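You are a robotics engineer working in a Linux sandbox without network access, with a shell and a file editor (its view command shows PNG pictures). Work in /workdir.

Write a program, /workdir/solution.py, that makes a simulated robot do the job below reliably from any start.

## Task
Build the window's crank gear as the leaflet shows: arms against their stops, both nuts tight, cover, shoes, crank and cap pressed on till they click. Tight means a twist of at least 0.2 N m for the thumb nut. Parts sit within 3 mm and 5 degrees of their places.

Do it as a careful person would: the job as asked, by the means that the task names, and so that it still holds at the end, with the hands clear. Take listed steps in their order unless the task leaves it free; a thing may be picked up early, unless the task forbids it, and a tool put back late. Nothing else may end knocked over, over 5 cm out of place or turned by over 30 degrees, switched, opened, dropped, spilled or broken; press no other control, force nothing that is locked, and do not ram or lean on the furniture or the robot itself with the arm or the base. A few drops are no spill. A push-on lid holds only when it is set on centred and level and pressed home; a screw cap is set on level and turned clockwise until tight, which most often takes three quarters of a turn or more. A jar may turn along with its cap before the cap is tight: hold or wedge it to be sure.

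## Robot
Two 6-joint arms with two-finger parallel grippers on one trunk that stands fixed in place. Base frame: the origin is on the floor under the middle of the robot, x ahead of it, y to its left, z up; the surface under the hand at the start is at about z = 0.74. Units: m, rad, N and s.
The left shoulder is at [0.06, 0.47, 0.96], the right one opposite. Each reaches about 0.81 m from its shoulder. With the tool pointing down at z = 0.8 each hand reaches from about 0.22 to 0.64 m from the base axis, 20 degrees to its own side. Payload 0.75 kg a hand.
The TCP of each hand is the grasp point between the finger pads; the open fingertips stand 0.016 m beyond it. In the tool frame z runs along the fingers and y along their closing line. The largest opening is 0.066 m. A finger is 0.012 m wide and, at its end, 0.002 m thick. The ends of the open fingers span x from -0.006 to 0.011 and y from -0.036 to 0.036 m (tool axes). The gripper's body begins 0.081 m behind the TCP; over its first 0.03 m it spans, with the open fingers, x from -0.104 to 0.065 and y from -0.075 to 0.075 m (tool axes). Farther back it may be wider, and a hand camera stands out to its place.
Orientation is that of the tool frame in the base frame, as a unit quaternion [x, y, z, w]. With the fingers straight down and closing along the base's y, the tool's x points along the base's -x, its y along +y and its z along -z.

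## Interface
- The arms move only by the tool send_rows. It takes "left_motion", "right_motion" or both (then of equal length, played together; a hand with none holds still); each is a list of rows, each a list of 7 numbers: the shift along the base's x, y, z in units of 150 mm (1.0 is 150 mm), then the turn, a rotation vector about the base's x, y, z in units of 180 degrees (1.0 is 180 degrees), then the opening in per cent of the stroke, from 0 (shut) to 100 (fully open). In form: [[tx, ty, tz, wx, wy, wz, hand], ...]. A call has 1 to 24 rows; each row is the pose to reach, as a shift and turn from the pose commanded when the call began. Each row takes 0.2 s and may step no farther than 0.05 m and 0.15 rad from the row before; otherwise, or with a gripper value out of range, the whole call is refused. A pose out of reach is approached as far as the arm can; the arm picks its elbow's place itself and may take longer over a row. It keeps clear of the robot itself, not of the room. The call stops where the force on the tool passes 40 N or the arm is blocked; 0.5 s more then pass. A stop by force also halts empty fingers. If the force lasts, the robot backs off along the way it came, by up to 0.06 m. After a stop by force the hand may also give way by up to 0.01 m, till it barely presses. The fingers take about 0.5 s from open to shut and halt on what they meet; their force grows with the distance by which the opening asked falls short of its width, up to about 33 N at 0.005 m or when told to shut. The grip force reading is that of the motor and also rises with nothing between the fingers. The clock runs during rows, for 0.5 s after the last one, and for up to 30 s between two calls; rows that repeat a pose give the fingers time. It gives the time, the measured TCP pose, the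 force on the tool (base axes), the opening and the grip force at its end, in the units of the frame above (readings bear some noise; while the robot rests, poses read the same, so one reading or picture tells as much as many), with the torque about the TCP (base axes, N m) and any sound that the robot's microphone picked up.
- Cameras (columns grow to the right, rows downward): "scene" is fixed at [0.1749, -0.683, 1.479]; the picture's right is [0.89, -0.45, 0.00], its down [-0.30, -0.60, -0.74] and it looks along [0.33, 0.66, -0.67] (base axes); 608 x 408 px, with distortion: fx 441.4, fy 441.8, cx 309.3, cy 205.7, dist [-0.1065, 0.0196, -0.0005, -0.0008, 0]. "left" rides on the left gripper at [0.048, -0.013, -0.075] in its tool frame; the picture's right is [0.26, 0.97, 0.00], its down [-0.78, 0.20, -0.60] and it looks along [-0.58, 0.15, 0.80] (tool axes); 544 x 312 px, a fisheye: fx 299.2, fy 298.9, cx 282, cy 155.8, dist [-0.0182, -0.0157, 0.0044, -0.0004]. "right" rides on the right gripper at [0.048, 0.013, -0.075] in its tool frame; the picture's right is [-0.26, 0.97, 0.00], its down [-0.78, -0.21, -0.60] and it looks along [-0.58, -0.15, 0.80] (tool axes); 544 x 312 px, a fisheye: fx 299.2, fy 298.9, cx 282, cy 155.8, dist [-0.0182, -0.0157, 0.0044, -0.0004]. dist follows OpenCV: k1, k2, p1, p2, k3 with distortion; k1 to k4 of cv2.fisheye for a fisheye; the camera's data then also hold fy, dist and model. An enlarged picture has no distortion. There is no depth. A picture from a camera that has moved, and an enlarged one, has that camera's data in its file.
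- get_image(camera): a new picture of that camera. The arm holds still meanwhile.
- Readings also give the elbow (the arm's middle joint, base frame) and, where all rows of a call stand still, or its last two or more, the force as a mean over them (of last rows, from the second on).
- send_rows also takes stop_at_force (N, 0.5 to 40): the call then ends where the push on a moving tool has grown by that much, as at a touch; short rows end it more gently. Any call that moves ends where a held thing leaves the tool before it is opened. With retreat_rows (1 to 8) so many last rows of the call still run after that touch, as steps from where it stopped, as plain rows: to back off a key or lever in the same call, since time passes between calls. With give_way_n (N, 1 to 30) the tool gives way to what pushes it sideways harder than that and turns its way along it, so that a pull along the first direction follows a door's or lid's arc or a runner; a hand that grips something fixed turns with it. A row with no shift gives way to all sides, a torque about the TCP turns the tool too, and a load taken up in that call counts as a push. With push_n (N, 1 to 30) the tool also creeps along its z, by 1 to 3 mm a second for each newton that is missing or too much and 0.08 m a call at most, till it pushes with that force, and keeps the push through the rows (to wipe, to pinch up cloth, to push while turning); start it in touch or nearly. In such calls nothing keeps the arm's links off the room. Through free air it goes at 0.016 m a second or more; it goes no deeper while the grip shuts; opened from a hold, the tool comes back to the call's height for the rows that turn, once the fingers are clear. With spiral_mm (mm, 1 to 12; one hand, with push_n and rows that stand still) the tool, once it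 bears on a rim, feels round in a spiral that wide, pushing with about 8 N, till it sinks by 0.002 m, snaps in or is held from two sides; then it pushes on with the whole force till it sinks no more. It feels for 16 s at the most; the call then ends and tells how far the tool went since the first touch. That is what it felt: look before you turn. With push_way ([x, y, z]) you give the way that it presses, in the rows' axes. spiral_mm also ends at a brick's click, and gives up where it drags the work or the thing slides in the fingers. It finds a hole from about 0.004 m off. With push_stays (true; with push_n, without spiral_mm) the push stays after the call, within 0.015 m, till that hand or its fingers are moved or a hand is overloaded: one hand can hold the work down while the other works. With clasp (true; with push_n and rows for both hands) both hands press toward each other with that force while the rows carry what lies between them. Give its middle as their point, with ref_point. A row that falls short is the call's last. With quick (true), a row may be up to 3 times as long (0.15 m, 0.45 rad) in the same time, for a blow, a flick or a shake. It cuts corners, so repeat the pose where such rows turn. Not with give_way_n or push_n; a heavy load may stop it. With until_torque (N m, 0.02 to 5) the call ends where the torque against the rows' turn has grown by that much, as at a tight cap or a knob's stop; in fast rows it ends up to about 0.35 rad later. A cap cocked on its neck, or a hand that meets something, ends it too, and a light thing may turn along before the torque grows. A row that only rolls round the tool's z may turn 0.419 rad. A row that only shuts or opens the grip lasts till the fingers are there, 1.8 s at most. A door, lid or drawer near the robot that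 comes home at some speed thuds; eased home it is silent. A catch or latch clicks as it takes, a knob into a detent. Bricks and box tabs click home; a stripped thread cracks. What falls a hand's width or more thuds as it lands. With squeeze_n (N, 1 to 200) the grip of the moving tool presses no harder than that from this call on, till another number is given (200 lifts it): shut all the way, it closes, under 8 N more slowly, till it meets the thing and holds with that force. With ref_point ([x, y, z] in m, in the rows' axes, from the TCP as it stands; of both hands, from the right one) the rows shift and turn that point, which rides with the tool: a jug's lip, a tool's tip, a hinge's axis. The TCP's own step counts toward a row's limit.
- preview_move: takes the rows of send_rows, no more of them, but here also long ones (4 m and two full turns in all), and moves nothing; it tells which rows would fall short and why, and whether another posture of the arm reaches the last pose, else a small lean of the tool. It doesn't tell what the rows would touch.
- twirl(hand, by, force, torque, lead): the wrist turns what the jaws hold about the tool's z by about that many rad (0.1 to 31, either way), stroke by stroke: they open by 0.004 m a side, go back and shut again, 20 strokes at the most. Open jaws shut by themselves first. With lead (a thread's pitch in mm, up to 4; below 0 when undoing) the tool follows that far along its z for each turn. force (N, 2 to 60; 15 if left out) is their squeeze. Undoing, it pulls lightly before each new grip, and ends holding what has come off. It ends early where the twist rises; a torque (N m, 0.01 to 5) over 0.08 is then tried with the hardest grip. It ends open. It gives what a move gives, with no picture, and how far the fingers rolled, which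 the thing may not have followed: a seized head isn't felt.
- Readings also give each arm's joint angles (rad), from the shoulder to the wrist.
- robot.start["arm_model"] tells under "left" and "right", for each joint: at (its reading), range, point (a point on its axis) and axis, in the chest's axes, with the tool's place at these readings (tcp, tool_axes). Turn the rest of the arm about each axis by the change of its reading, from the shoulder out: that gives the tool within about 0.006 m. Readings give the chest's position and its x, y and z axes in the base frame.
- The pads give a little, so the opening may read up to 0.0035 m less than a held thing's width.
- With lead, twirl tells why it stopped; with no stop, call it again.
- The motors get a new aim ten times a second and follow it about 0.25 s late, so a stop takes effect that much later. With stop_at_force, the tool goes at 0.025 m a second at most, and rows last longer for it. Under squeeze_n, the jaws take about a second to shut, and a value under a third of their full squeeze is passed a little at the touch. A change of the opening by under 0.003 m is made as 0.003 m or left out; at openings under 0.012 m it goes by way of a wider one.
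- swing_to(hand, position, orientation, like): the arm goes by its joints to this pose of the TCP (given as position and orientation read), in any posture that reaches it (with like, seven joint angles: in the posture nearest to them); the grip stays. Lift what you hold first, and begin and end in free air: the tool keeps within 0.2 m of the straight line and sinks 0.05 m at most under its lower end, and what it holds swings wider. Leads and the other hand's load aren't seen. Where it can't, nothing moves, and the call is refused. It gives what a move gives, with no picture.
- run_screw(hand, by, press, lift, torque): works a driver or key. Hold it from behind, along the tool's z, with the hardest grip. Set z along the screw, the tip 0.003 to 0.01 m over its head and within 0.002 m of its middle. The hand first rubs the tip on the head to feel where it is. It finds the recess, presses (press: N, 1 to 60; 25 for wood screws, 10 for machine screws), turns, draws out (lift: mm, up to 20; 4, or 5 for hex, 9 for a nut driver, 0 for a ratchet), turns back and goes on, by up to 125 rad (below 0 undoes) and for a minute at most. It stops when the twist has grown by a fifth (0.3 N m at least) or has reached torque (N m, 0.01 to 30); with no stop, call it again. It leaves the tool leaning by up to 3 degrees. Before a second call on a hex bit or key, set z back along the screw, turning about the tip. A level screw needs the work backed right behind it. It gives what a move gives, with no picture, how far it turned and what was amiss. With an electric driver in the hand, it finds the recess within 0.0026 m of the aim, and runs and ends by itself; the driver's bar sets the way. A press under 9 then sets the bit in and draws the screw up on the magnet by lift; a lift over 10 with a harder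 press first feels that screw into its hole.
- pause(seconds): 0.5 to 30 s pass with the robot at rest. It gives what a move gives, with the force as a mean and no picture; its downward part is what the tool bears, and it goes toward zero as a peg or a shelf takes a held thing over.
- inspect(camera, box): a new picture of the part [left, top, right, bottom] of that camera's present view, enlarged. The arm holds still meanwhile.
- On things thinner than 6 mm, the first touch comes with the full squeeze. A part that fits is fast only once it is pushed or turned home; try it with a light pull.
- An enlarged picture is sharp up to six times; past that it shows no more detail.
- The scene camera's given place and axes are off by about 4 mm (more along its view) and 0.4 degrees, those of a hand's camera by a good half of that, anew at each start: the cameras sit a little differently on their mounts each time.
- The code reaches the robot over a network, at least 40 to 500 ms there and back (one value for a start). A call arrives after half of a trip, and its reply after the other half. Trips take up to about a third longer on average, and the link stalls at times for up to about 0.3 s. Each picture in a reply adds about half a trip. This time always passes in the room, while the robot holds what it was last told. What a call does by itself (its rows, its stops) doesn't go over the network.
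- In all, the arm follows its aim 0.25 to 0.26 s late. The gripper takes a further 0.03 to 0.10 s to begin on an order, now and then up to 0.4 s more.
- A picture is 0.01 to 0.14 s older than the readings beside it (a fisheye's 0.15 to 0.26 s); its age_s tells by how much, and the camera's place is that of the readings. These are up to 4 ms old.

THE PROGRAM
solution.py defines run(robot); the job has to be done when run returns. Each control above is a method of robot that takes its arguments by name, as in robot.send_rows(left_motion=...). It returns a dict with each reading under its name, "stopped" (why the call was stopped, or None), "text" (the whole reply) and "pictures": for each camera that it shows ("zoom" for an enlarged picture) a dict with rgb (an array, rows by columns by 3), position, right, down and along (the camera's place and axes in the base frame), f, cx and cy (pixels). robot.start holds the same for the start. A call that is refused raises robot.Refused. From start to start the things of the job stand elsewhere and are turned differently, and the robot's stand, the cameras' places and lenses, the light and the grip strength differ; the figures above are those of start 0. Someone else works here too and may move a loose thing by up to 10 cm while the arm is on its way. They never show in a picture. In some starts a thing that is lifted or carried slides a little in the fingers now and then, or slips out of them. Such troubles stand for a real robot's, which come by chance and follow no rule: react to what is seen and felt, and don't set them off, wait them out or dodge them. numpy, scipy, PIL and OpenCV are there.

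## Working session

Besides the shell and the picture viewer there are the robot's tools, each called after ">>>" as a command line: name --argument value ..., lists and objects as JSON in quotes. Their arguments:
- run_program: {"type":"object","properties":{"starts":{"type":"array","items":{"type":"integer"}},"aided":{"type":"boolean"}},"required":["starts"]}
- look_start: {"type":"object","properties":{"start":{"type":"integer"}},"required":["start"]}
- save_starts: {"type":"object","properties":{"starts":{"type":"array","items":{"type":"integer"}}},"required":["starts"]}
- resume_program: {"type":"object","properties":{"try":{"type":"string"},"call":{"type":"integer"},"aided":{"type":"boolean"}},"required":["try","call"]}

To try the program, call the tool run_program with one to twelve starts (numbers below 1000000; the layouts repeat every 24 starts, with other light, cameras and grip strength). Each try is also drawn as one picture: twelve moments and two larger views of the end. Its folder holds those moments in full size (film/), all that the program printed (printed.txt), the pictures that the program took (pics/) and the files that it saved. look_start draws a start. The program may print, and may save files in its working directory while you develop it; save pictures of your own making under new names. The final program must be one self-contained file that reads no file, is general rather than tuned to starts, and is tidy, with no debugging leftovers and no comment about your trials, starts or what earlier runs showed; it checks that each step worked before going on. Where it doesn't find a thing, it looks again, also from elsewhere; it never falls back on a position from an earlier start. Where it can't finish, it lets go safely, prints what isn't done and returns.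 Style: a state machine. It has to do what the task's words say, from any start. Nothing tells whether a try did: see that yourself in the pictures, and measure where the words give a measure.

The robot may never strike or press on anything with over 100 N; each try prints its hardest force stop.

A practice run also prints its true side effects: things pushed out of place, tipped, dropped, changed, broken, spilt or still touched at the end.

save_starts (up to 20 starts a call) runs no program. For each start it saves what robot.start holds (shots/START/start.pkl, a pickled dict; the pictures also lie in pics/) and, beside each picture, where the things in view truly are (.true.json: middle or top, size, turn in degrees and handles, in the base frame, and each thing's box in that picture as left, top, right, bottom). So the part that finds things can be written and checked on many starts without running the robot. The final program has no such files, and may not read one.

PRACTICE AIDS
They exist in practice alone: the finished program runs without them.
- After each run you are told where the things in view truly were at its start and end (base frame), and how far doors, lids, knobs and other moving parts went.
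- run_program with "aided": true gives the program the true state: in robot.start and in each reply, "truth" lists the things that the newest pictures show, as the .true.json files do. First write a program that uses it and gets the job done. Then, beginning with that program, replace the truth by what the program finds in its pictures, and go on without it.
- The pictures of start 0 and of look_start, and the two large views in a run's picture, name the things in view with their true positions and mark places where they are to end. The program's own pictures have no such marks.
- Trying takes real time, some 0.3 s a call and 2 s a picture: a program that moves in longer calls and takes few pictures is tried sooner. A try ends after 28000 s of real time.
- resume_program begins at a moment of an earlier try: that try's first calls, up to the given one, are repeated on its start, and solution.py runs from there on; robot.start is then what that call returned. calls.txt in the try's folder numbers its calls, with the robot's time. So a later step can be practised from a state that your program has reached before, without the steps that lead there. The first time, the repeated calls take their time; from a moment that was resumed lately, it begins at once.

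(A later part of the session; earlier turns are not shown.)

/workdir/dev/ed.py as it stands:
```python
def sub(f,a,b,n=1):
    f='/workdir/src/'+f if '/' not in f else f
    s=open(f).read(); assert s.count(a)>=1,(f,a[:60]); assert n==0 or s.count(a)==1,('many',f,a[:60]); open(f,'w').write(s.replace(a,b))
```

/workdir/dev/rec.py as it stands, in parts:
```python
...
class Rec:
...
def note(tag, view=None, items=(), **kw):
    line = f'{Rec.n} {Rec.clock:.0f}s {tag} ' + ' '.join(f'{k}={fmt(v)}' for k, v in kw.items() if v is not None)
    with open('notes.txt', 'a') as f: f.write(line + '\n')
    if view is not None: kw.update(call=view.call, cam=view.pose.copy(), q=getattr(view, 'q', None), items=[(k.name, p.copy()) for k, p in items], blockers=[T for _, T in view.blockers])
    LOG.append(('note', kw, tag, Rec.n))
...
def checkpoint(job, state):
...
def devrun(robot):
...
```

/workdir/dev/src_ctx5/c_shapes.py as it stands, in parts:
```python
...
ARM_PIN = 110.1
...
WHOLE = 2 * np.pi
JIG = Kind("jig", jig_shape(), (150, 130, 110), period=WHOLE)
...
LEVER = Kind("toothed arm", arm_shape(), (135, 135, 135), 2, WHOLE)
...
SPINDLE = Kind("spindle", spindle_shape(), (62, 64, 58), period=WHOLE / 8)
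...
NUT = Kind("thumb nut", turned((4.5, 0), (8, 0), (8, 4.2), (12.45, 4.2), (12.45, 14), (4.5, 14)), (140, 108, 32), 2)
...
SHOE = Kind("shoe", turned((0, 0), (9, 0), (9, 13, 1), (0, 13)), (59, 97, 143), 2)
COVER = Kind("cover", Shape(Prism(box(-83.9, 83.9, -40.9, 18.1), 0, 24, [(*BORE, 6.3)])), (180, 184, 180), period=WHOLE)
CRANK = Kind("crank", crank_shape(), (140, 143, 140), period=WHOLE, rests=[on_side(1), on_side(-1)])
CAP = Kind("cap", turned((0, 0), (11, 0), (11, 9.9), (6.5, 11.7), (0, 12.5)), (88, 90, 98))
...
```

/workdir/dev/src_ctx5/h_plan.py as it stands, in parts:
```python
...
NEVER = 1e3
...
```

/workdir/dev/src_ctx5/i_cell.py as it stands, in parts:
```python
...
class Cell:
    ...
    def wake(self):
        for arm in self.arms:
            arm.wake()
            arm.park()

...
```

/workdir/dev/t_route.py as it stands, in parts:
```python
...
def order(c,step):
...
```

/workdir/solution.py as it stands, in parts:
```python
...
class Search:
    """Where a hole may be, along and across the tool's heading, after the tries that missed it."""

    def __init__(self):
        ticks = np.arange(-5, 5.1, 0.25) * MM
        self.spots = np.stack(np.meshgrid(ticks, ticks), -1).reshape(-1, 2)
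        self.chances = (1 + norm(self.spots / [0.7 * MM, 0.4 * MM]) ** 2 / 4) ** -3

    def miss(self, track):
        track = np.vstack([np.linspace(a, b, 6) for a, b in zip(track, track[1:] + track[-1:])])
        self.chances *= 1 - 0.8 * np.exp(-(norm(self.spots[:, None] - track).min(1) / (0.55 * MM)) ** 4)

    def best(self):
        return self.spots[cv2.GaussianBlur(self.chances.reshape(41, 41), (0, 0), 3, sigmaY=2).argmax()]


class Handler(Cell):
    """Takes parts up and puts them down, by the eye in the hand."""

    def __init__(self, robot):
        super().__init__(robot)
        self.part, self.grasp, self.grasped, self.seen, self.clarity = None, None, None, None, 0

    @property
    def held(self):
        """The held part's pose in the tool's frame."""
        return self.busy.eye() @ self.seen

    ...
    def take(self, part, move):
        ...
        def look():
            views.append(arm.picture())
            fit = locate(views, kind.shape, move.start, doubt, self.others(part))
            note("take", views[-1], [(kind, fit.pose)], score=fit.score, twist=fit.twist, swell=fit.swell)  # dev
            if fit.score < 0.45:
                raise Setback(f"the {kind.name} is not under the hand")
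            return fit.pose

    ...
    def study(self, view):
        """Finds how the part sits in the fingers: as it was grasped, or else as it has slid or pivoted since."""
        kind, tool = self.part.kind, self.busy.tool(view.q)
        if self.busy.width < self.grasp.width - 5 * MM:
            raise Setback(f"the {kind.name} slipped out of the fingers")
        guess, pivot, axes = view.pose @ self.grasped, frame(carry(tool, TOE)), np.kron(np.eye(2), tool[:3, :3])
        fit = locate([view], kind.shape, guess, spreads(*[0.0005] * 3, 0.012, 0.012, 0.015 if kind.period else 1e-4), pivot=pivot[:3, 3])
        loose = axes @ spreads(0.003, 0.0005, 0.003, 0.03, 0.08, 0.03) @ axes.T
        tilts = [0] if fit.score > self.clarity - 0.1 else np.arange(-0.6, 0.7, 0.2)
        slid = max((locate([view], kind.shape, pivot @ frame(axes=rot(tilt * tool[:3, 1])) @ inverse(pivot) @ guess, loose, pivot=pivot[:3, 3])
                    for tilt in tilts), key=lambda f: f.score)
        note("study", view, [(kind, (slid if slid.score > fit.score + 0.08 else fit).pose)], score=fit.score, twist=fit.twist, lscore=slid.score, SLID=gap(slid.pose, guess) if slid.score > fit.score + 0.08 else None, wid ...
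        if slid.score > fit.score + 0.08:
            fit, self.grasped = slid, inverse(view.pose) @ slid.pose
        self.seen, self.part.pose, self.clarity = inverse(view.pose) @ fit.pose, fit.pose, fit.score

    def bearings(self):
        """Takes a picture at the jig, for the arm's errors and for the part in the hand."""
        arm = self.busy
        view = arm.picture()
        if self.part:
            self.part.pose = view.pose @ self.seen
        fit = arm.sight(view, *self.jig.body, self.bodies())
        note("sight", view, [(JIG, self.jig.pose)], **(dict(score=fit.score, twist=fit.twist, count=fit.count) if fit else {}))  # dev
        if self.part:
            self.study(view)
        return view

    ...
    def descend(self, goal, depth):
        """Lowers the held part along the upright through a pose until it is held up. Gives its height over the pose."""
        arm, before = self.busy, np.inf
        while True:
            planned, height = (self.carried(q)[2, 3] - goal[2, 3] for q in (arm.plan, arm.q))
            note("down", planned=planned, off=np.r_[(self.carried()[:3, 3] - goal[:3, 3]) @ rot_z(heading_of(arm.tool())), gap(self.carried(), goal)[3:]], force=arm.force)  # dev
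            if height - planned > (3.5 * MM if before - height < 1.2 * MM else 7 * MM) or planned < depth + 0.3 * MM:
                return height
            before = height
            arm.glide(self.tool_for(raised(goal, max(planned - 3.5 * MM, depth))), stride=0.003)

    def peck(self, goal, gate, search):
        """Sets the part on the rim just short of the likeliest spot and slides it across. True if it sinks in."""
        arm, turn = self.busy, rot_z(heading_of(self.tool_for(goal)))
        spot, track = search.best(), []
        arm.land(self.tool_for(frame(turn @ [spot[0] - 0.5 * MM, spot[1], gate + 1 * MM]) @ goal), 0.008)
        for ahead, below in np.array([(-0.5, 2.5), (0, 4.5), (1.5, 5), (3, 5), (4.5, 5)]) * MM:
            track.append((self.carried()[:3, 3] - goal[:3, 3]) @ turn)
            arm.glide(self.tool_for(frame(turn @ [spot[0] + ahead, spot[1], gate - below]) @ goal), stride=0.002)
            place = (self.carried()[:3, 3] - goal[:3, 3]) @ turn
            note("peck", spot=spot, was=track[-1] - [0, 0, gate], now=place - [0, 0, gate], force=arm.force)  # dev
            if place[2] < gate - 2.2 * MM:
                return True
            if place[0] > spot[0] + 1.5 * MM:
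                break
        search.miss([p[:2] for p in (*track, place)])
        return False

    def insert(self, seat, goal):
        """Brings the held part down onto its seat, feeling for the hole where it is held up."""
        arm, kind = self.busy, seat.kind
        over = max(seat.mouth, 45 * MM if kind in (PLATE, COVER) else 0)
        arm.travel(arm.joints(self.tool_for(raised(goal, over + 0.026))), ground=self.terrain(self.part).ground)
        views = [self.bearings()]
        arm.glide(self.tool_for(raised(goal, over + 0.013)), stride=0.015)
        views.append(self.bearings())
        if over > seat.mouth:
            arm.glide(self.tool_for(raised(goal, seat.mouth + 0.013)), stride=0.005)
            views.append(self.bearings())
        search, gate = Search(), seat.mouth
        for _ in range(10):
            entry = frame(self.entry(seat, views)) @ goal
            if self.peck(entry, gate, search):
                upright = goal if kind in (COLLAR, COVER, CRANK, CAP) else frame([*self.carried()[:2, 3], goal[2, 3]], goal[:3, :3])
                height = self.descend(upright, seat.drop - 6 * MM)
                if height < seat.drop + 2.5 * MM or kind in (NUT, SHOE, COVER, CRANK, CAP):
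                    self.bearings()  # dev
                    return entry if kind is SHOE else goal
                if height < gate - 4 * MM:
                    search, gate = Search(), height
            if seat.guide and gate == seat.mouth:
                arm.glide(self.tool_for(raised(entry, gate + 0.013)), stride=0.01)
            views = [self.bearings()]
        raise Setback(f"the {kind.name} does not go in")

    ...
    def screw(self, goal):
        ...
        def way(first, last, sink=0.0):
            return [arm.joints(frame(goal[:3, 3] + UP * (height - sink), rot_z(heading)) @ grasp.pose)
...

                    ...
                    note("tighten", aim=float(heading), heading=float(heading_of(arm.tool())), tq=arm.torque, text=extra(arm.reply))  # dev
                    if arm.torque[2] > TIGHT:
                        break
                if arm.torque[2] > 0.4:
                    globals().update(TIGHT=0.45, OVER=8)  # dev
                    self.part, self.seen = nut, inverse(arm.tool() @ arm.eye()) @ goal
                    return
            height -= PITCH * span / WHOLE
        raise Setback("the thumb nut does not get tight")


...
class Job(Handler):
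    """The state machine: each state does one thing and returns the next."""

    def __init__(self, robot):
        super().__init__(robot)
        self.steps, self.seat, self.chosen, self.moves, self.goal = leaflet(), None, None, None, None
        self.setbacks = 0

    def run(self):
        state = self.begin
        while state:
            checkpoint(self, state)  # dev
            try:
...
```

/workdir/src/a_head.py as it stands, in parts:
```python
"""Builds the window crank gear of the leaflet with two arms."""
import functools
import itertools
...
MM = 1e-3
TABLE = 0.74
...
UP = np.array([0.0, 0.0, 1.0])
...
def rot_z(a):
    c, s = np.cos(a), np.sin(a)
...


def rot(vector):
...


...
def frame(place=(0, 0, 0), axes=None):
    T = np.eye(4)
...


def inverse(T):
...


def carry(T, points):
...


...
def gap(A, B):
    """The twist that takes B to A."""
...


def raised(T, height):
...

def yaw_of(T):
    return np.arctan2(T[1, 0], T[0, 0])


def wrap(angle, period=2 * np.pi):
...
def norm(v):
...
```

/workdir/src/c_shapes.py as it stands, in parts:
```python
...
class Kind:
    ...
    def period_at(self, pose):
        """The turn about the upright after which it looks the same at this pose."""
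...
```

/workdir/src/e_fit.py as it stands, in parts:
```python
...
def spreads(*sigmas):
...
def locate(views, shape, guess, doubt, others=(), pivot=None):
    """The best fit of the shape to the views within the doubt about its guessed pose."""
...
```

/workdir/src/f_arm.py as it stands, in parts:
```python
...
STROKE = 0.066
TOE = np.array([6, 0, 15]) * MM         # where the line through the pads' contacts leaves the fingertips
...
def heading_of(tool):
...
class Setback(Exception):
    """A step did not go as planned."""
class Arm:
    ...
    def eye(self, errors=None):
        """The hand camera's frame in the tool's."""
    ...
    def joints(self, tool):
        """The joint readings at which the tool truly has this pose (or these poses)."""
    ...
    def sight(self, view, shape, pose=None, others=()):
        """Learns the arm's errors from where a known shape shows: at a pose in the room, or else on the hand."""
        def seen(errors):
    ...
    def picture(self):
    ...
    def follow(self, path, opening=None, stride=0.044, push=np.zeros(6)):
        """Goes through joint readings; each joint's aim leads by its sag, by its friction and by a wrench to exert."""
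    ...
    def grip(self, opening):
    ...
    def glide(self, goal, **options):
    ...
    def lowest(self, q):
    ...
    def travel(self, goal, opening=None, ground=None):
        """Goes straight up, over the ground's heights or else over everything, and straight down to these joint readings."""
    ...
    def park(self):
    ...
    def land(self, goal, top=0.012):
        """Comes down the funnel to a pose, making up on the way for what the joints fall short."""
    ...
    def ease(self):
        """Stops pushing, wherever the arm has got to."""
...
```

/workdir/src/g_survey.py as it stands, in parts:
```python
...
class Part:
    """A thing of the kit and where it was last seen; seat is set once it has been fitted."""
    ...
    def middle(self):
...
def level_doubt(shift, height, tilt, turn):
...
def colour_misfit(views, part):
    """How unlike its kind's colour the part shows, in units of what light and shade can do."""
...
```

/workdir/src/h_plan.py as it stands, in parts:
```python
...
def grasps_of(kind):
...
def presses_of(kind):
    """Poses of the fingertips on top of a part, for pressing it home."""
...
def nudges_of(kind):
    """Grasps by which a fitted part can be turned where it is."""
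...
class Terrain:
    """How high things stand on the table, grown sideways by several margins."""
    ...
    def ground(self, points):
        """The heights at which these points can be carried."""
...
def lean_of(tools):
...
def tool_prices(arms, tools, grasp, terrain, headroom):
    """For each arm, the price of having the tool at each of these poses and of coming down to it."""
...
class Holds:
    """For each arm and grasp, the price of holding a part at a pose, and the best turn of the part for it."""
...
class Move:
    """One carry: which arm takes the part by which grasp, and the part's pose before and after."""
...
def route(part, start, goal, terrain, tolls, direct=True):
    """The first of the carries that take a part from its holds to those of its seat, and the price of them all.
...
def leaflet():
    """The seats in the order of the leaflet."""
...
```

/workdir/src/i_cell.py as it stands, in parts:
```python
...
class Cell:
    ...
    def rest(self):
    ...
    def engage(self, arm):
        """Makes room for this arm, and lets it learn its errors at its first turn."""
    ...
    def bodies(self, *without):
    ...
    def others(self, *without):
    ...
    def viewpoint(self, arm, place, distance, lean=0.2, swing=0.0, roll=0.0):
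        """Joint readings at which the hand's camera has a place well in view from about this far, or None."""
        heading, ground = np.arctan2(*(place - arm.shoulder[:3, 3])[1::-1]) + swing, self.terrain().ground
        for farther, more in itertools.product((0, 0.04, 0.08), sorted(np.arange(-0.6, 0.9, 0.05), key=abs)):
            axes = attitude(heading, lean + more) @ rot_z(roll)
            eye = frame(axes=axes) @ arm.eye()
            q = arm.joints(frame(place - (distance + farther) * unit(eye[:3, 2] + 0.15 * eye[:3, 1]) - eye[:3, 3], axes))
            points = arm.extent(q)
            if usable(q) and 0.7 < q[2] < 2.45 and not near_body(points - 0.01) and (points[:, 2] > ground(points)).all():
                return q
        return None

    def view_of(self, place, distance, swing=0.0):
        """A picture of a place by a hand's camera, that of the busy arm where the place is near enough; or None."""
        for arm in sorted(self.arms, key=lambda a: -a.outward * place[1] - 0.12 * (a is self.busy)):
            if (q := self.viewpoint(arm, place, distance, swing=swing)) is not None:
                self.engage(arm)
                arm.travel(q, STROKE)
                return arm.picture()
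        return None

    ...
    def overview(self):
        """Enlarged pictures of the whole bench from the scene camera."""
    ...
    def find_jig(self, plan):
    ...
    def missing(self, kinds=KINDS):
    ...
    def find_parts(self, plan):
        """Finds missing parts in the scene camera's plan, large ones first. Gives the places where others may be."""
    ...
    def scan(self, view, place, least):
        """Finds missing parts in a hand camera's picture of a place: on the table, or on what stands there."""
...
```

```bash
cd /workdir && cat > dev/a_tmp.py <<'EOF'
from ed import sub
sub('i_cell.py','np.arange(-0.6, 0.9, 0.05)','np.arange(-0.6, 0.4, 0.05)')
sub('i_cell.py','''that of the busy arm where the place is near enough; or None."""
        for arm in sorted(self.arms, key=lambda a: -a.outward * place[1] - 0.12 * (a is self.busy)):''','''that of the busy arm if it gets there; or None."""
        for arm in sorted(self.arms, key=lambda a: (a is not self.busy, -a.outward * place[1])):''')
EOF
python dev/a_tmp.py; cat > src/j_handling.py <<'EOF'


# ---------------------------------------------------------------- taking and placing

class Search:
    """Where a hole may be, along and across the tool's heading, after the tries that missed it."""

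    def __init__(self):
        ticks = np.arange(-5, 5.1, 0.25) * MM
        self.spots = np.stack(np.meshgrid(ticks, ticks), -1).reshape(-1, 2)
        self.chances = (1 + norm(self.spots / [0.7 * MM, 0.4 * MM]) ** 2 / 4) ** -3

    def miss(self, track):
        track = np.vstack([np.linspace(a, b, 6) for a, b in zip(track, track[1:] + track[-1:])])
        self.chances *= 1 - 0.8 * np.exp(-(norm(self.spots[:, None] - track).min(1) / (0.55 * MM)) ** 4)

    def best(self):
        return self.spots[cv2.GaussianBlur(self.chances.reshape(41, 41), (0, 0), 3, sigmaY=2).argmax()]


class Handler(Cell):
    """Takes parts up and puts them down, by the eye in the hand.

    The part in the hand has a pose in the camera's frame: as it was grasped, and as it was last seen."""

    def __init__(self, robot):
        super().__init__(robot)
        self.part, self.grasp, self.grasped, self.seen, self.clarity = None, None, None, None, 0

    @property
    def held(self):
        """The held part's pose in the tool's frame."""
        return self.busy.eye() @ self.seen

    def carried(self, q=None):
        return self.busy.tool(q) @ self.held

    def tool_for(self, pose):
        return pose @ inverse(self.held)

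    def reach(self, part, move):
        """Brings the fingers to a part that lies where it was last seen. Gives the pose in which they find it."""
        def look():
            views.append(arm.picture())
            fit = locate(views, kind.shape, move.start, part.doubt(0.002, 0.02), self.others(part))
            note("take", views[-1], [(kind, fit.pose)], score=fit.score, twist=fit.twist, swell=fit.swell)  # dev
            if fit.score < 0.45:
                raise Setback(f"the {kind.name} is not under the hand")
            return fit.pose

        arm, grasp, kind, views = move.arm, move.grasp, part.kind, []
        self.engage(arm)
        tool = move.start @ grasp.pose
        clear = max(0, part.points[:, 2].max() - carry(tool, grasp.points)[:, 2].min()) + 0.008
        before = raised(tool, clear + 0.015) @ frame([0, 0, -0.025])
        points = carry(before, grasp.points)
        lift = (self.terrain(part).ground(points) - 0.01 - points[:, 2]).max()
        arm.travel(arm.joints(raised(before, max(0, lift))), grasp.opening)
        arm.glide(raised(look() @ grasp.pose, clear), stride=0.015)
        pose = look()
        for leeway in (1, 1, 1.2, 1.5, 2):
            miss = arm.land(raised(pose @ grasp.pose, grasp.dip))
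            if grasp.dip and abs(miss[:3] @ tool[:3, 1]) < 2 * MM:
                arm.glide(pose @ grasp.pose, stride=0.004)
            pose = look()
            miss = gap(arm.tool(), pose @ grasp.pose)[:3] @ rot_z(heading_of(tool))
            note("landed", miss=miss)  # dev
            if (np.abs(miss) < leeway * grasp.leeway).all():
                return pose
        raise Setback(f"the fingers do not get to the {kind.name}")

    def grab(self, part, move):
        """Closes the fingers on a part."""
        arm, grasp = move.arm, move.grasp
        pose = self.reach(part, move)
        arm.grip(0)
        note("closed", width=arm.width, want=grasp.width)  # dev
        if not -4.5 * MM < arm.width - grasp.width < 1.5 * MM or arm.width < 1 * MM:
            raise Setback(f"the fingers missed the {part.kind.name}")
        tool = arm.tool()
        part.pose = frame(tool[:3, 1] * (inverse(grasp.pose) - inverse(tool) @ pose)[1, 3]) @ pose
        self.part, self.grasp, self.clarity = part, grasp, 0.7
        self.seen = self.grasped = inverse(tool @ arm.eye()) @ part.pose
        arm.load, arm.girth, arm.clicks = carry(self.held, part.kind.shape.sample), max(1 * MM, arm.width - 3 * MM), 0

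    def take(self, part, move):
        self.grab(part, move)
        move.arm.glide(raised(move.arm.tool(), 0.02), stride=0.01)
        self.study(move.arm.picture())

    def study(self, view):
        """Finds how the part sits in the fingers: as it was grasped, or else as it has slid or pivoted since."""
        kind, tool = self.part.kind, self.busy.tool(view.q)
        guess, toe, axes = view.pose @ self.grasped, carry(tool, TOE), np.kron(np.eye(2), tool[:3, :3])
        tight = spreads(*[0.0005] * 3, 0.012, 0.012, 0.015 if kind.period_at(guess) else 1e-4)
        loose = axes @ spreads(0.003, 0.0005, 0.003, 0.03, 0.08, 0.03) @ axes.T
        fit = locate([view], kind.shape, guess, tight, pivot=toe)
        tilts = [0] if fit.score > self.clarity - 0.1 else np.arange(-0.6, 0.7, 0.2)
        slid = max((locate([view], kind.shape, about(toe, tilt * tool[:3, 1]) @ guess, loose, pivot=toe) for tilt in tilts),
                   key=lambda f: f.score)
        note("study", view, [(kind, (slid if slid.score > fit.score + 0.08 else fit).pose)], score=fit.score, twist=fit.twist, lscore=slid.score, SLID=gap(slid.pose, guess) if slid.score > fit.score + 0.08 else None, width=self.busy.width)  # dev
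        if slid.score > fit.score + 0.08:
            fit, self.grasped = slid, inverse(view.pose) @ slid.pose
        if fit.score < 0.35:
            raise Setback(f"the {kind.name} does not sit in the fingers as it should")
        self.seen, self.part.pose, self.clarity = inverse(view.pose) @ fit.pose, fit.pose, fit.score
        self.busy.load = carry(self.held, kind.shape.sample)

    def bearings(self, view=None):
        """Takes a picture at the jig, for the arm's errors and for the part in the hand."""
        arm = self.busy
        view = view or arm.picture()
        if self.part:
            self.part.pose = view.pose @ self.seen
        fit = arm.sight(view, *self.jig.body, self.bodies())
        note("sight", view, [(JIG, self.jig.pose)], **(dict(score=fit.score, twist=fit.twist, count=fit.count) if fit else {}))  # dev
        if self.part:
            self.study(view)
        return view

    def entry(self, seat, views):
        """How far the way into a seat lies to its side, where the part goes onto a loose one; None if that is not seen."""
        under, point = seat.guide[0], np.array(seat.guide[1]) * MM
        guide, lever = under.part, under.kind is LEVER
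        doubt = level_doubt(3e-4, 3e-4, *((0.003, 0.015) if lever else (0.02, 0.03)))
        foot = guide.pose[:3, 3] - UP * (0.05 if guide.kind is CRANK else 0)
        fit = locate(views, guide.kind.shape, guide.pose, doubt, self.others(guide), foot)
        aside = carry(fit.pose, point) - (self.jig.pose @ (seat if lever else under).pose)[:3, 3]
        note("guide", views[-1], [(guide.kind, fit.pose)], score=fit.score, twist=fit.twist, count=fit.count, aside=aside)  # dev
        return aside * [1, 1, 0] if fit.score > 0.4 else None

    def descend(self, goal, depth):
        """Lowers the held part along the upright through a pose until it is held up. Gives its height over the pose."""
        arm, before = self.busy, np.inf
        for _ in range(30):
            planned, height = (self.carried(q)[2, 3] - goal[2, 3] for q in (arm.plan, arm.q))
            note("down", planned=planned, off=np.r_[(self.carried()[:3, 3] - goal[:3, 3]) @ rot_z(heading_of(arm.tool())), gap(self.carried(), goal)[3:]], force=arm.force)  # dev
            if height - planned > (3.5 * MM if before - height < 1.2 * MM else 7 * MM) or planned < depth + 0.3 * MM:
                return height
            before = height
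            arm.glide(self.tool_for(raised(goal, max(planned - 3.5 * MM, depth))), stride=0.003)
        raise Setback(f"the {self.part.kind.name} cannot be lowered")

    def peck(self, goal, gate, search):
        """Sets the part on the rim just short of the likeliest spot and slides it across. True if it sinks in."""
        arm, turn = self.busy, rot_z(heading_of(self.tool_for(goal)))
        spot, track = search.best(), []
        arm.land(self.tool_for(frame(turn @ [spot[0] - 0.5 * MM, spot[1], gate + 1 * MM]) @ goal), 0.008)
        for ahead, below in np.array([(-0.5, 2.5), (0, 4.5), (1.5, 5), (3, 5), (4.5, 5)]) * MM:
            track.append((self.carried()[:3, 3] - goal[:3, 3]) @ turn)
            arm.glide(self.tool_for(frame(turn @ [spot[0] + ahead, spot[1], gate - below]) @ goal), stride=0.002)
            place = (self.carried()[:3, 3] - goal[:3, 3]) @ turn
            note("peck", spot=spot, was=track[-1] - [0, 0, gate], now=place - [0, 0, gate], force=arm.force)  # dev
            if place[2] < gate - 2.2 * MM:
                return True
            if place[0] > spot[0] + 1.5 * MM:
                break
        search.miss([p[:2] for p in (*track, place)])
        return False

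    def thread(self, seat, goal, gate, depth, views):
        """Brings the held part through one gate and on to a depth, feeling for the hole wherever it is held up."""
        arm, kind, search, entry = self.busy, seat.kind, Search(), goal
        for attempt in range(10):
            guided = seat.guide and gate == seat.gates[0]
            if guided:
                arm.glide(self.tool_for(raised(entry, gate + 0.013)), stride=0.01)
            views.append(self.bearings())
            if guided and (aside := self.entry(seat, views)) is not None:
                entry = frame(aside) @ goal
            twist = 0.1 * (0, 0, 1, -1, 0)[attempt % 5] * (kind is SPINDLE)
            if self.peck(entry @ frame(axes=rot_z(twist)), gate, search):
                if not guided or kind is SHOE:
                    entry = frame([*self.carried()[:2, 3], goal[2, 3]], goal[:3, :3])
                height = self.descend(goal if guided and kind is not SHOE else entry, depth)
                if height < max(depth + 4 * MM, seat.drop + 2.5 * MM) or not seat.fast:
                    return height
                if height < gate - 4 * MM:
                    search, gate = Search(), height
            entry, views = entry if guided and gate == seat.gates[0] else goal, []
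        raise Setback(f"the {kind.name} does not go in")

    def insert(self, seat, goal):
        """Carries the held part to its seat and brings it down there. Gives the height at which it comes to rest."""
        arm = self.busy
        arm.travel(arm.joints(self.tool_for(raised(goal, seat.gates[0] + 0.026))), ground=self.terrain(self.part).ground)
        views = [self.bearings()]
        if not seat.guide:
            arm.glide(self.tool_for(raised(goal, seat.gates[0] + 0.013)), stride=0.015)
        for gate, depth in zip(seat.gates, [*(seat.gates[1:] + 0.011), seat.drop - 6 * MM]):
            height = self.thread(seat, goal, gate, depth, views)
        return height

    def drop_load(self):
        """Notes that the hand no longer holds the part."""
        self.part.pose = self.carried()
        self.part, self.busy.load, self.busy.girth = None, np.empty((0, 3)), -np.inf

    def withdraw(self, part, opening):
        """Stops pushing, sets the fingers and lifts them clear of a part."""
        arm = self.busy
        arm.ease()
        clear = part.points[:, 2].max() - arm.lowest(arm.q) + 0.008
        arm.glide(raised(arm.tool(), max(clear, 0.008)), opening=opening, stride=0.01)

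    def let_go(self):
        part = self.part
        self.drop_load()
        self.withdraw(part, self.grasp.release)

    def set_down(self, goal):
        """Carries the held part to a free place and sets it down there."""
        arm, part = self.busy, self.part
        arm.travel(arm.joints(self.tool_for(raised(goal, 0.018))), ground=self.terrain(part).ground)
        self.study(arm.picture())
        arm.land(self.tool_for(raised(goal, 2 * MM)), 0.008)
        self.descend(goal, -4 * MM)
        self.let_go()
        part.pose = frame([*part.pose[:2, 3], goal[2, 3]], goal[:3, :3])

    def put_back(self, start):
        """Sets the held part down where it was taken from, with the hand as it was there."""
        arm = self.busy
        arm.travel(arm.joints(raised(start @ self.grasp.pose, 0.02)), ground=self.terrain(self.part).ground)
        goal = start @ self.grasp.pose @ self.held
        self.descend(goal, -6 * MM)
        self.let_go()


# ---------------------------------------------------------------- making fast

PITCH = 1.25 * MM
SNUG, TIGHT = 0.15, 0.3                  # N m beyond the arm's own friction


class Fitter(Handler):
    """Checks, presses, screws and aligns the parts that are on the jig."""

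    def examine(self, part, doubt, pivot, near=False):
        """Where a part on the jig is within a doubt, seen from where the hand is or else from a new viewpoint; or None."""
        for swing in (None, 0, 0.6, -0.6)[not near:]:
            view = self.busy.picture() if swing is None else self.view_of(part.middle, 0.2, swing)
            if view:
                fit = locate([self.bearings(view)], *part.body, doubt, self.others(part), pivot)
                misfit = colour_misfit([view], Part(part.kind, fit.pose))
                note("check", view, [(part.kind, fit.pose)], score=fit.score, twist=fit.twist, misfit=misfit)  # dev
                if fit.score > 0.45 and not 4 < misfit < np.inf:
                    return fit.pose
        return None

    def swing_of(self, seat, pose):
        """The pivot of a toothed arm, its shoe or the crank, and the turn about it that is missing at this pose."""
        here = inverse(self.jig.pose) @ pose
        if seat.kind is CRANK:
            return (self.jig.pose @ seat.pose)[:3, 3], wrap(yaw_of(seat.pose) - yaw_of(here))
        lever = seat if seat.kind is LEVER else seat.guide[0]
        end = carry(here, [ARM_PIN * MM * (seat is lever), 0, 0])
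        return (self.jig.pose @ lever.pose)[:3, 3], np.sign(end[0]) * (STOPPED - end[1] / MM) / ARM_PIN

    def swing(self, seat):
        """Turns the crank in the hand the way it should point, or a toothed arm till it bears on its stop."""
        arm = self.busy
        arm.ease()
        pivot, turn = self.swing_of(seat, self.carried())
        if seat.kind is not CRANK:
            turn -= np.sign(seat.pose[0, 3]) * np.radians(1.3)
        arm.glide(about(pivot, turn * UP) @ arm.tool(), stride=0.001)
        note("swing", turn=float(turn), left=float(self.swing_of(seat, self.carried())[1]))  # dev

    def press_home(self, part, move):
        """Presses on a part with the fingertips. True if it clicks."""
        arm = move.arm
        pose = self.reach(part, move)
        arm.clicks = 0
        arm.press(pose @ move.grasp.pose, (5, 10, 15, 19, 23, 27, 31, 35))
        arm.glide(raised(arm.tool(), 0.02), stride=0.01)
        return arm.clicks > 0

    def strokes(self, nut, counts):
        """The move and the falling headings with which a nut is best turned, in strokes of about so many tenths of a rad."""
        terrain, headings, found = self.terrain(nut), -np.arange(-np.pi, np.pi, 0.1), []
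        poses = np.array([frame(nut.pose[:3, 3], rot_z(heading)) for heading in headings])
        for grasp in nudges_of(NUT):
            for arm, prices in zip(self.arms, tool_prices(self.arms, poses @ grasp.pose, grasp, terrain, 0.01)):
                for count in counts:
                    runs = np.lib.stride_tricks.sliding_window_view(prices, count)
                    totals = runs.mean(1) + 0.3 * runs.max(1) + (80 + 70 * lean_of(grasp.pose) ** 2) / count
                    first = totals.argmin()
                    move = Move(arm, grasp, poses[first], None, totals[first] + (arm is not self.busy))
                    found.append((move, headings[first:first + count]))
        move, headings = min(found, key=lambda entry: entry[0].price)
        note("range", side=move.arm.side, lo=float(headings[-1]), hi=float(headings[0]), lean=float(np.degrees(lean_of(move.grasp.pose))), price=float(move.price))  # dev
        if move.price > NEVER / 4:
            raise Setback("the fingers have no room to turn the thumb nut")
        return move, headings

    def turn(self, nut, grasp, first, last, opening):
        """Sets the fingers and takes them round a nut from one heading to another. Gives the twist that the arm feels."""
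        arm, place = self.busy, nut.pose[:3, 3]
        headings = np.linspace(first, last, 2 + int(abs(first - last) / 0.05))
        went = arm.follow([arm.joints(frame(place, rot_z(heading)) @ grasp.pose) for heading in headings], opening)
        twist = arm.torque[2] + np.cross(arm.tool()[:3, 3] - place, arm.force)[2]
        note("turn", to=float(last), off=gap(arm.tool(), arm.tool(arm.plan))[[0, 1, 2, 5]], twist=float(twist), tq=float(arm.torque[2]), f=arm.force, width=arm.width)  # dev
        if not went or opening == 0 and not -4.5 * MM < arm.width - grasp.width < 1.5 * MM:
            raise Setback("the fingers lost the thumb nut")
        return twist

    def turn_back(self, nut, grasp, last, first):
        """Opens the fingers and takes them back round a nut for a new stroke."""
        self.turn(nut, grasp, last, first, grasp.release)
        start = frame(nut.pose[:3, 3], rot_z(first)) @ grasp.pose
        if norm(gap(self.busy.tool(), start)[:3]) > 2.5 * MM:
            self.busy.land(start, 0.004)

    def gauge(self, nut, goal):
        """How high a nut stands over its seat, as a new picture shows it."""
        view = self.bearings()
        fit = locate([view], *nut.body, level_doubt(3e-4, 0.002, 0.005, 1e-4), self.others(nut))
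        note("height", view, [(nut.kind, fit.pose)], score=fit.score, twist=fit.twist, height=fit.pose[2, 3] - goal[2, 3])  # dev
        if fit.score < 0.4:
            raise Setback("the thumb nut is not between the fingers")
        nut.pose = raised(goal, fit.pose[2, 3] - goal[2, 3])
        return fit.pose[2, 3] - goal[2, 3]

    def run_down(self, nut, goal):
        """Turns a nut down its thread in long strokes until it nearly bears."""
        move, headings = self.strokes(nut, (28, 24, 20, 16, 12, 8))
        self.reach(nut, move)
        height = self.gauge(nut, goal)
        for _ in range(12):
            before = height
            for _ in range(3):
                span = min(headings[0] - headings[-1], WHOLE * (height - 0.4 * MM) / PITCH)
                if span > 0.3:
                    self.turn(nut, move.grasp, headings[0], headings[0] - span, 0)
                    height -= PITCH * span / WHOLE
                    nut.pose = raised(goal, height)
                    self.turn_back(nut, move.grasp, headings[0] - span, headings[0])
            expected, height = before - height, self.gauge(nut, goal)
            if height < 0.7 * MM:
                return self.withdraw(nut, move.grasp.release)
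            if before - height < 0.3 * expected - 0.2 * MM:
                break
        raise Setback("the thumb nut does not go down its thread")

    def tighten(self, nut):
        """Turns a nut in short steps until it is tight or the fingers slide round on it again and again."""
        move, headings = self.strokes(nut, (13,))
        marks, grasp, snug = headings[::3], move.grasp, 0
        self.reach(nut, move)
        friction = [self.turn(nut, grasp, a, b, grasp.release) for a, b in zip(marks, marks[1:])]
        last = marks[-1]
        for _ in range(12):
            self.turn_back(nut, grasp, last, marks[0])
            twists = [0, 0]
            for first, last, idle in zip(marks, marks[1:], friction):
                twists.append(self.turn(nut, grasp, first, last, 0) - idle)
                if twists[-1] > TIGHT or twists[-2] > SNUG:
                    break
            note("tighten", twists=[round(float(t), 2) for t in twists[2:]])  # dev
            snug += max(twists) > SNUG
            if max(twists) > TIGHT or snug == 4:
                return self.withdraw(nut, grasp.release)
        raise Setback("the thumb nut does not get tight")
EOF
cat > src/k_job.py <<'EOF'


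# ---------------------------------------------------------------- the job

SWEEP = [(x, y, 0) for x in (-0.27, -0.09, 0.09, 0.27) for y in (-0.17, 0, 0.13)]
PATIENCE = 8                            # setbacks that one seat may cost


class Job(Fitter):
    """The state machine: each state does one thing and returns the next.

    Leads are places to look at for missing parts, suspects are seats whose parts may have been turned,
    and tolls make a grasp dearer each time it fails."""

    def __init__(self, robot):
        super().__init__(robot)
        self.seats, self.seat, self.chosen, self.move, self.direct = leaflet(), None, None, None, True
        self.leads, self.surveyed, self.suspects, self.early = [], False, [], None
        self.tolls, self.setbacks = collections.Counter(), collections.Counter()

    def run(self):
        state = self.begin
        while state:
            checkpoint(self, state)  # dev
            try:
                state = state()
            except Setback as trouble:
                print(trouble)
                note("SETBACK", text=str(trouble))  # dev
                self.setbacks[self.seat] += 1
                state = self.recover if self.setbacks[self.seat] < PATIENCE + 4 else self.report

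    def holds(self, grasps, pose, *without):
        return Holds(self.arms, grasps, pose, self.terrain(*without))

    def seat_holds(self, seat, part):
        holds = self.holds(grasps_of(seat.kind), raised(self.jig.pose @ seat.pose, seat.drop), part)
        holds.prices += [0 if grasp.firm else NEVER for grasp in holds.grasps]
        return holds

    def tolls_on(self, grasps):
        return np.array([[self.tolls[arm, grasp] + 0.7 * (arm is not self.busy) for grasp in grasps] for arm in self.arms])

    def best_hold(self, grasps, part):
        """The best way to get at a part without moving it."""
        holds = self.holds(grasps, part.pose, part)
        self.move = holds.to(holds, self.tolls_on(grasps))
        if self.move.price > NEVER:
            raise Setback(f"the fingers have no room at the {part.kind.name}")
        return self.move

    def plan_carry(self, part, direct):
        """Plans the next carry of a part: toward its seat, or else just out of the way. False if there is none."""
        seat = self.seat if part.kind is self.seat.kind else next(s for s in self.seats if s.kind is part.kind and not s.part)
        start = self.holds(grasps_of(part.kind), part.pose, part)
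        self.move, price, self.direct = route(part, start, self.seat_holds(seat, part), self.terrain(part),
                                              self.tolls_on(start.grasps), direct)
        self.chosen = part
        return price < NEVER / 2

    def shut_in(self):
        """The loose parts that will be hard to get at once the parts before them have been fitted."""
        found = []
        for part in self.parts:
            before = list(itertools.takewhile(lambda seat: seat.kind is not part.kind, self.seats))
            later = [p for p in self.parts if p is not part and all(seat.kind is not p.kind for seat in before)]
            then = Terrain(self.jig, later + [Part(seat.kind, self.jig.pose @ seat.pose) for seat in before])
            prices = [Holds(self.arms, grasps_of(part.kind), part.pose, terrain).prices.min()
                      for terrain in (self.terrain(part), then)]
            if prices[1] > prices[0] + DETOUR:
                found.append(part)
        return found

    def forget(self, part):
        """Takes a part off the list, to be looked for anew."""
        if part.seat:
            part.seat.part = None
        self.parts.remove(part)
        place = np.r_[part.middle[:2], TABLE + 0.01]
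        self.leads, self.surveyed = [(place, swing) for swing in (0, 0.7, -0.7)], False

    # ------------------------------------------------------------ states

    def begin(self):
        for arm in self.arms:
            arm.wake()
            arm.park()
        return self.survey

    def survey(self):
        """Looks over the whole bench from the scene camera."""
        self.rest()
        plan = self.overview()
        if not self.jig:
            self.find_jig(plan)
        places = self.find_parts(plan)
        self.leads, self.surveyed = [(place, 0) for place in (*places, *carry(self.jig.pose, SWEEP))], True
        note("survey", n=len(self.parts))  # dev
        return self.choose

    def search(self):
        """Follows a lead with a hand's camera."""
        place, swing = self.leads.pop(0)
        view = self.view_of(place, 0.25, swing)
        if view:
            self.scan(view, place, 0.55 - 0.02 * min(4, self.setbacks[self.seat]))
        return self.choose

    def choose(self):
        """Decides what comes next."""
        self.chosen = self.move = None
        if self.setbacks[self.seat] >= PATIENCE:
            return self.finish
        if not self.jig or self.missing() and (self.leads or not self.surveyed):
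            return self.search if self.leads else self.survey
        unchecked = [seat for seat in self.seats if seat.part and not seat.done]
        if unchecked:
            self.seat = unchecked[0]
            return self.check
        if self.suspects:
            return self.align
        return self.pick if any(not seat.done for seat in self.seats) else self.finish

    def pick(self):
        """Picks the next seat, the harder of a pair first, and the part to be moved for it."""
        def price(part, seat):
            start, goal = starts[part], goals[seat]
            on_jig = part.points[:, 2].min() > TABLE + 0.005
            return min(start.to(goal).price, start.prices.min() + goal.prices.min() + DETOUR) - 100 * on_jig

        self.seat = next(seat for seat in self.seats if not seat.done)
        kind = self.seat.kind
        self.early = self.shut_in() if self.early is None else self.early
        while self.early:
            if (part := self.early.pop()) in self.parts and self.plan_carry(part, False):
                return self.look
        starts = {p: self.holds(grasps_of(kind), p.pose, p) for p in self.parts if p.kind is kind and not p.seat}
        if not starts:
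            self.surveyed = False
            raise Setback(f"no {kind.name} is to be seen")
        goals = {seat: self.holds(grasps_of(kind), raised(self.jig.pose @ seat.pose, seat.drop), *starts)
                 for seat in self.seats if seat.kind is kind and not seat.done}
        seats = sorted(goals, key=lambda seat: -goals[seat].prices.min())
        parts = min(itertools.permutations(starts), key=lambda order: price(order[0], seats[0]) / 5 + sum(map(price, order, seats)))
        self.seat = seats[0]
        if any(self.plan_carry(part, True) for part in parts):
            return self.look
        for part in sorted(self.parts, key=lambda p: norm(p.points - parts[0].middle).min()):
            if not part.seat and self.holds(grasps_of(kind), parts[0].pose, parts[0], part).prices.min() < NEVER / 2:
                if part is not parts[0] and self.plan_carry(part, False):
                    return self.look
        self.chosen = parts[0]
        raise Setback(f"there is no way to take the {kind.name} to its place")

    def look(self):
        """Looks at the chosen part from near by, and plans its carry anew where it lies differently."""
        part, believed = self.chosen, self.chosen.pose
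        self.engage(self.move.arm)
        self.spot(part)
        if not self.plan_carry(part, self.direct or abs(gap(part.pose, believed)[3:]).max() > 1):
            return self.choose
        note("=====", kind=part.kind.name, moves=[(self.move.arm.side, round(float(self.move.price), 1))] + [('mat', 0)] * (not self.direct), lean=float(np.degrees(lean_of(self.move.start @ self.move.grasp.pose))))  # dev
        return self.fetch

    def fetch(self):
        self.take(self.chosen, self.move)
        return self.fit if self.direct else self.hand_on

    def hand_on(self):
        """Sets the part down on the mat, to be taken anew."""
        self.set_down(self.move.goal)
        self.setbacks[self.seat] += 0.4
        return self.choose

    def fit(self):
        """Puts the held part on its seat. One that snaps on is pressed while it is still in the fingers."""
        seat, part, arm = self.seat, self.chosen, self.busy
        goal = raised(self.move.goal, -seat.drop)
        height = self.insert(seat, goal)
        if seat.kind is NUT and height < 3 * MM:
            raise Setback("the thumb nut missed its thread")
        if seat.kind in (SHOE, COVER, CAP):
            arm.press(self.tool_for(frame(self.carried()[:3, 3], goal[:3, :3])), (8, 11, 14, 16))
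        seat.fast |= seat.kind in SNAPS and arm.clicks > 0
        if seat.kind is LEVER or seat.kind is SHOE and seat.fast:
            self.swing(seat)
        self.let_go()
        part.seat, seat.part, part.pose = seat, part, goal if seat.fast else raised(goal, max(0, height))
        return self.check

    def check(self):
        """Looks whether the part sits where it should, and whether it still has to be made fast."""
        seat, part = self.seat, self.seat.part
        self.chosen, self.move, goal = part, None, self.jig.pose @ seat.pose
        doubt = level_doubt(0.0004, 0.002, 0.015, 0.03 if part.kind.period else 1e-4)
        if part.kind is SHOE:
            doubt[:3, :3] += 0.002 ** 2 * np.outer(goal[:3, 1], goal[:3, 1])
        near = self.busy and norm(self.busy.tool()[:3, 3] - part.middle) < 0.09
        foot = part.pose[:3, 3] - UP * (0.05 if part.kind in (CRANK, CAP) else 0)
        pose = self.examine(part, doubt, foot, near)
        if pose is None:
            self.forget(part)
            raise Setback(f"the {part.kind.name} is not on its seat")
        height = pose[2, 3] - goal[2, 3]
        if not seat.fast:
            part.pose = raised(goal, height) if part.kind is NUT else pose
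            return self.screw if part.kind is NUT else self.press
        if height > 2.2 * MM and part.kind not in (NUT, *SNAPS):
            part.pose, part.seat, seat.part = pose, None, None
            self.setbacks[seat] += 1
            return self.choose
        seat.done = True
        if part.kind in (LEVER, SHOE, CRANK):
            part.pose = frame([*(pose if part.kind is SHOE else goal)[:2, 3], goal[2, 3]], rot_z(yaw_of(pose)))
        elif part.kind is not SPINDLE:
            part.pose = goal
        if part.kind in (CRANK, CAP):
            self.suspects = [s for kind in (CRANK, SHOE) for s in self.seats if s.kind is kind]
        return self.choose

    def screw(self):
        nut, goal = self.seat.part, self.jig.pose @ self.seat.pose
        if nut.pose[2, 3] > goal[2, 3] + 0.7 * MM:
            self.run_down(nut, goal)
        self.tighten(nut)
        self.seat.fast = True
        return self.check

    def press(self):
        seat = self.seat
        seat.fast = self.press_home(seat.part, self.best_hold(presses_of(seat.kind), seat.part))
        if not seat.fast:
            raise Setback(f"the {seat.kind.name} does not click")
        seat.part.pose = frame([*seat.part.pose[:2, 3], (self.jig.pose @ seat.pose)[2, 3]], seat.part.pose[:3, :3])
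        return self.check

    def align(self):
        """Sees to it that the crank points as shown and that a toothed arm is against its stop."""
        seat = self.suspects.pop(0)
        part = seat.part
        for attempt in range(3):
            pivot, _ = self.swing_of(seat, part.pose)
            pose = self.examine(part, level_doubt(6e-4, 6e-4, 0.01, 0.06 if part.kind is CRANK else 0.03), pivot)
            if pose is None:
                raise Setback(f"the {part.kind.name} is not to be seen on its seat")
            part.pose, turn = pose, self.swing_of(seat, pose)[1]
            note("align", kind=part.kind.name, turn=float(turn))  # dev
            seat.done = abs(turn) < (0.035 if part.kind is CRANK else 0.012)
            if seat.done or attempt == 2:
                break
            self.grab(part, self.best_hold(nudges_of(part.kind), part))
            self.swing(seat)
            self.let_go()
        seat.done = True
        return self.choose

    def recover(self):
        """Frees the hand, and gives up what is no longer known."""
        arm, move, part = self.busy, self.move, self.chosen
        if move:
            self.tolls[move.arm, move.grasp] += 2
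        if arm:
            if self.part and arm.width < arm.girth:
                self.drop_load()
            elif self.part and not self.part.seat and move:
                self.move = None
                self.put_back(move.start)
            elif self.part:
                self.drop_load()
            arm.ease()
            arm.glide(raised(arm.tool(), 0.03), opening=min(STROKE, arm.width + 0.008), stride=0.01)
        if part in self.parts and not part.seat:
            self.forget(part)
        return self.choose

    def finish(self):
        self.rest()
        return self.report

    def report(self):
        undone = [seat.kind.name for seat in self.seats if not seat.done]
        print("Not done: " + ", ".join(undone) if undone else "The crank gear is built.")


def run(robot):
    return devrun(Rec(robot))  # dev
    Job(robot).run()
EOF
cat > dev/a_tmp.py <<'EOF'
from ed import sub
sub('a_head.py','import functools','import collections\nimport functools')
sub('a_head.py','''def yaw_of(T):''','''def about(point, turn):
    """The frame that turns things by a rotation vector about a point."""
    return frame(point, rot(turn)) @ frame(-point)


def yaw_of(T):''')
EOF
python dev/a_tmp.py
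```

```text
(no output)
```

```bash
cd /workdir && grep -n -B3 -A3 'held thing' runs/020_start6/notes.txt runs/020_start2/notes.txt -h | grep -v 'stops so far.*N.\]$' | cut -c1-230 | tail -44
```

```text
353:584 1048s event stopped=stopped in row 21 (right hand): the held thing left the tool; the commanded pose is now the measured one text=['stopped in row 21 (right hand): the held thing left the tool; the commanded pose is now th
354-585 1049s slow heading=-0.13 tq=[70.0 -120.0 -60.0]
355-586 1052s tighten aim=-0.15 heading=-0.16 tq=[130.0 -130.0 80.0]
356-587 1053s tighten aim=-0.18 heading=-0.19 tq=[80.0 -110.0 80.0]
--
408-644 1149s tighten aim=-11.7m heading=-3.0m tq=[-20.0 -80.0 340.0]
409-645 1150s tighten aim=-36.7m heading=-37.5m tq=[280.0 -280.0 210.0]
410-646 1152s tighten aim=-61.7m heading=-51.3m tq=[120.0 -200.0 350.0]
411:647 1154s event stopped=stopped in row 4 (right hand): the held thing left the tool; the commanded pose is now the measured one text=['stopped in row 4 (right hand): the held thing left the tool; the commanded pose is now the 
412-648 1155s tighten aim=-86.7m heading=-94.9m tq=[80.0 -10.0 70.0]
413-649 1158s tighten aim=-0.11 heading=-0.13 tq=[180.0 -60.0 80.0]
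414-650 1159s tighten aim=-0.14 heading=-0.15 tq=[50.0 -150.0 90.0]
--
530-820 1534s tighten aim=0.18 heading=0.19 tq=[-30.0 -50.0 230.0]
531-821 1535s tighten aim=0.15 heading=0.17 tq=[220.0 -50.0 370.0]
532-822 1537s tighten aim=0.13 heading=0.14 tq=[260.0 90.0 370.0]
533:825 1555s event stopped=stopped in row 16 (left hand): the held thing left the tool; the commanded pose is now the measured one text=['stopped in row 16 (left hand): the held thing left the tool; the commanded pose is now the 
534-826 1556s slow heading=-2.11 tq=[-20.0 80.0 -60.0]
535-827 1559s tighten aim=-2.13 heading=-2.16 tq=[-30.0 -150.0 60.0]
536-828 1561s tighten aim=-2.16 heading=-2.18 tq=[130.0 80.0 50.0]
--
119-193 353s take score=0.79 twist=[0.4 0.3 0.2 3.7 0.9 -3.3] swell=0.8m
120-193 353s landed miss=[0.6 -1.1 0.9]
121-194 355s closed width=[7.2] want=8.0m moved=[-1.3 -0.0 -0.1 2.6 -1.6 -0.8]
122:195 357s event stopped=stopped in row 7 (right hand): the held thing left the tool; the commanded pose is now the measured one text=['stopped in row 7 (right hand): the held thing left the tool; the commanded pose is now the m
123-197 358s SETBACK text=the toothed arm slipped out of the fingers
124-214 371s survey n=17
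125-214 @choose
--
452-660 1222s tighten aim=-0.20 heading=-0.22 tq=[310.0 -220.0 -200.0]
453-661 1223s tighten aim=-0.22 heading=-0.23 tq=[350.0 -310.0 -90.0]
454-662 1225s tighten aim=-0.25 heading=-0.26 tq=[340.0 -290.0 -90.0]
455:663 1226s event stopped=stopped in row 1 (right hand): the held thing left the tool; the commanded pose is now the measured one text=['stopped in row 1 (right hand): the held thing left the tool; the commanded pose is now the 
456-664 1227s tighten aim=-0.27 heading=-0.26 tq=[0.0 -80.0 -40.0]
457-665 1230s tighten aim=-0.30 heading=-0.30 tq=[210.0 -330.0 60.0]
458-666 1232s tighten aim=-0.32 heading=-0.33 tq=[200.0 -360.0 50.0]
--
500-712 1312s tighten aim=0.28 heading=0.29 tq=[330.0 -390.0 290.0]
501-713 1314s tighten aim=0.26 heading=0.27 tq=[110.0 -240.0 370.0]
502-714 1315s tighten aim=0.23 heading=0.24 tq=[120.0 0.0 370.0]
503:715 1322s event stopped=stopped in row 19 (right hand): the held thing left the tool; the commanded pose is now the measured one text=['stopped in row 19 (right hand): the held thing left the tool; the commanded pose is now th
504-716 1322s slow heading=-0.45 tq=[30.0 -100.0 -20.0]
505-717 1326s tighten aim=-0.47 heading=-0.49 tq=[60.0 -100.0 80.0]
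506-718 1328s tighten aim=-0.50 heading=-0.52 tq=[70.0 -50.0 60.0]
```

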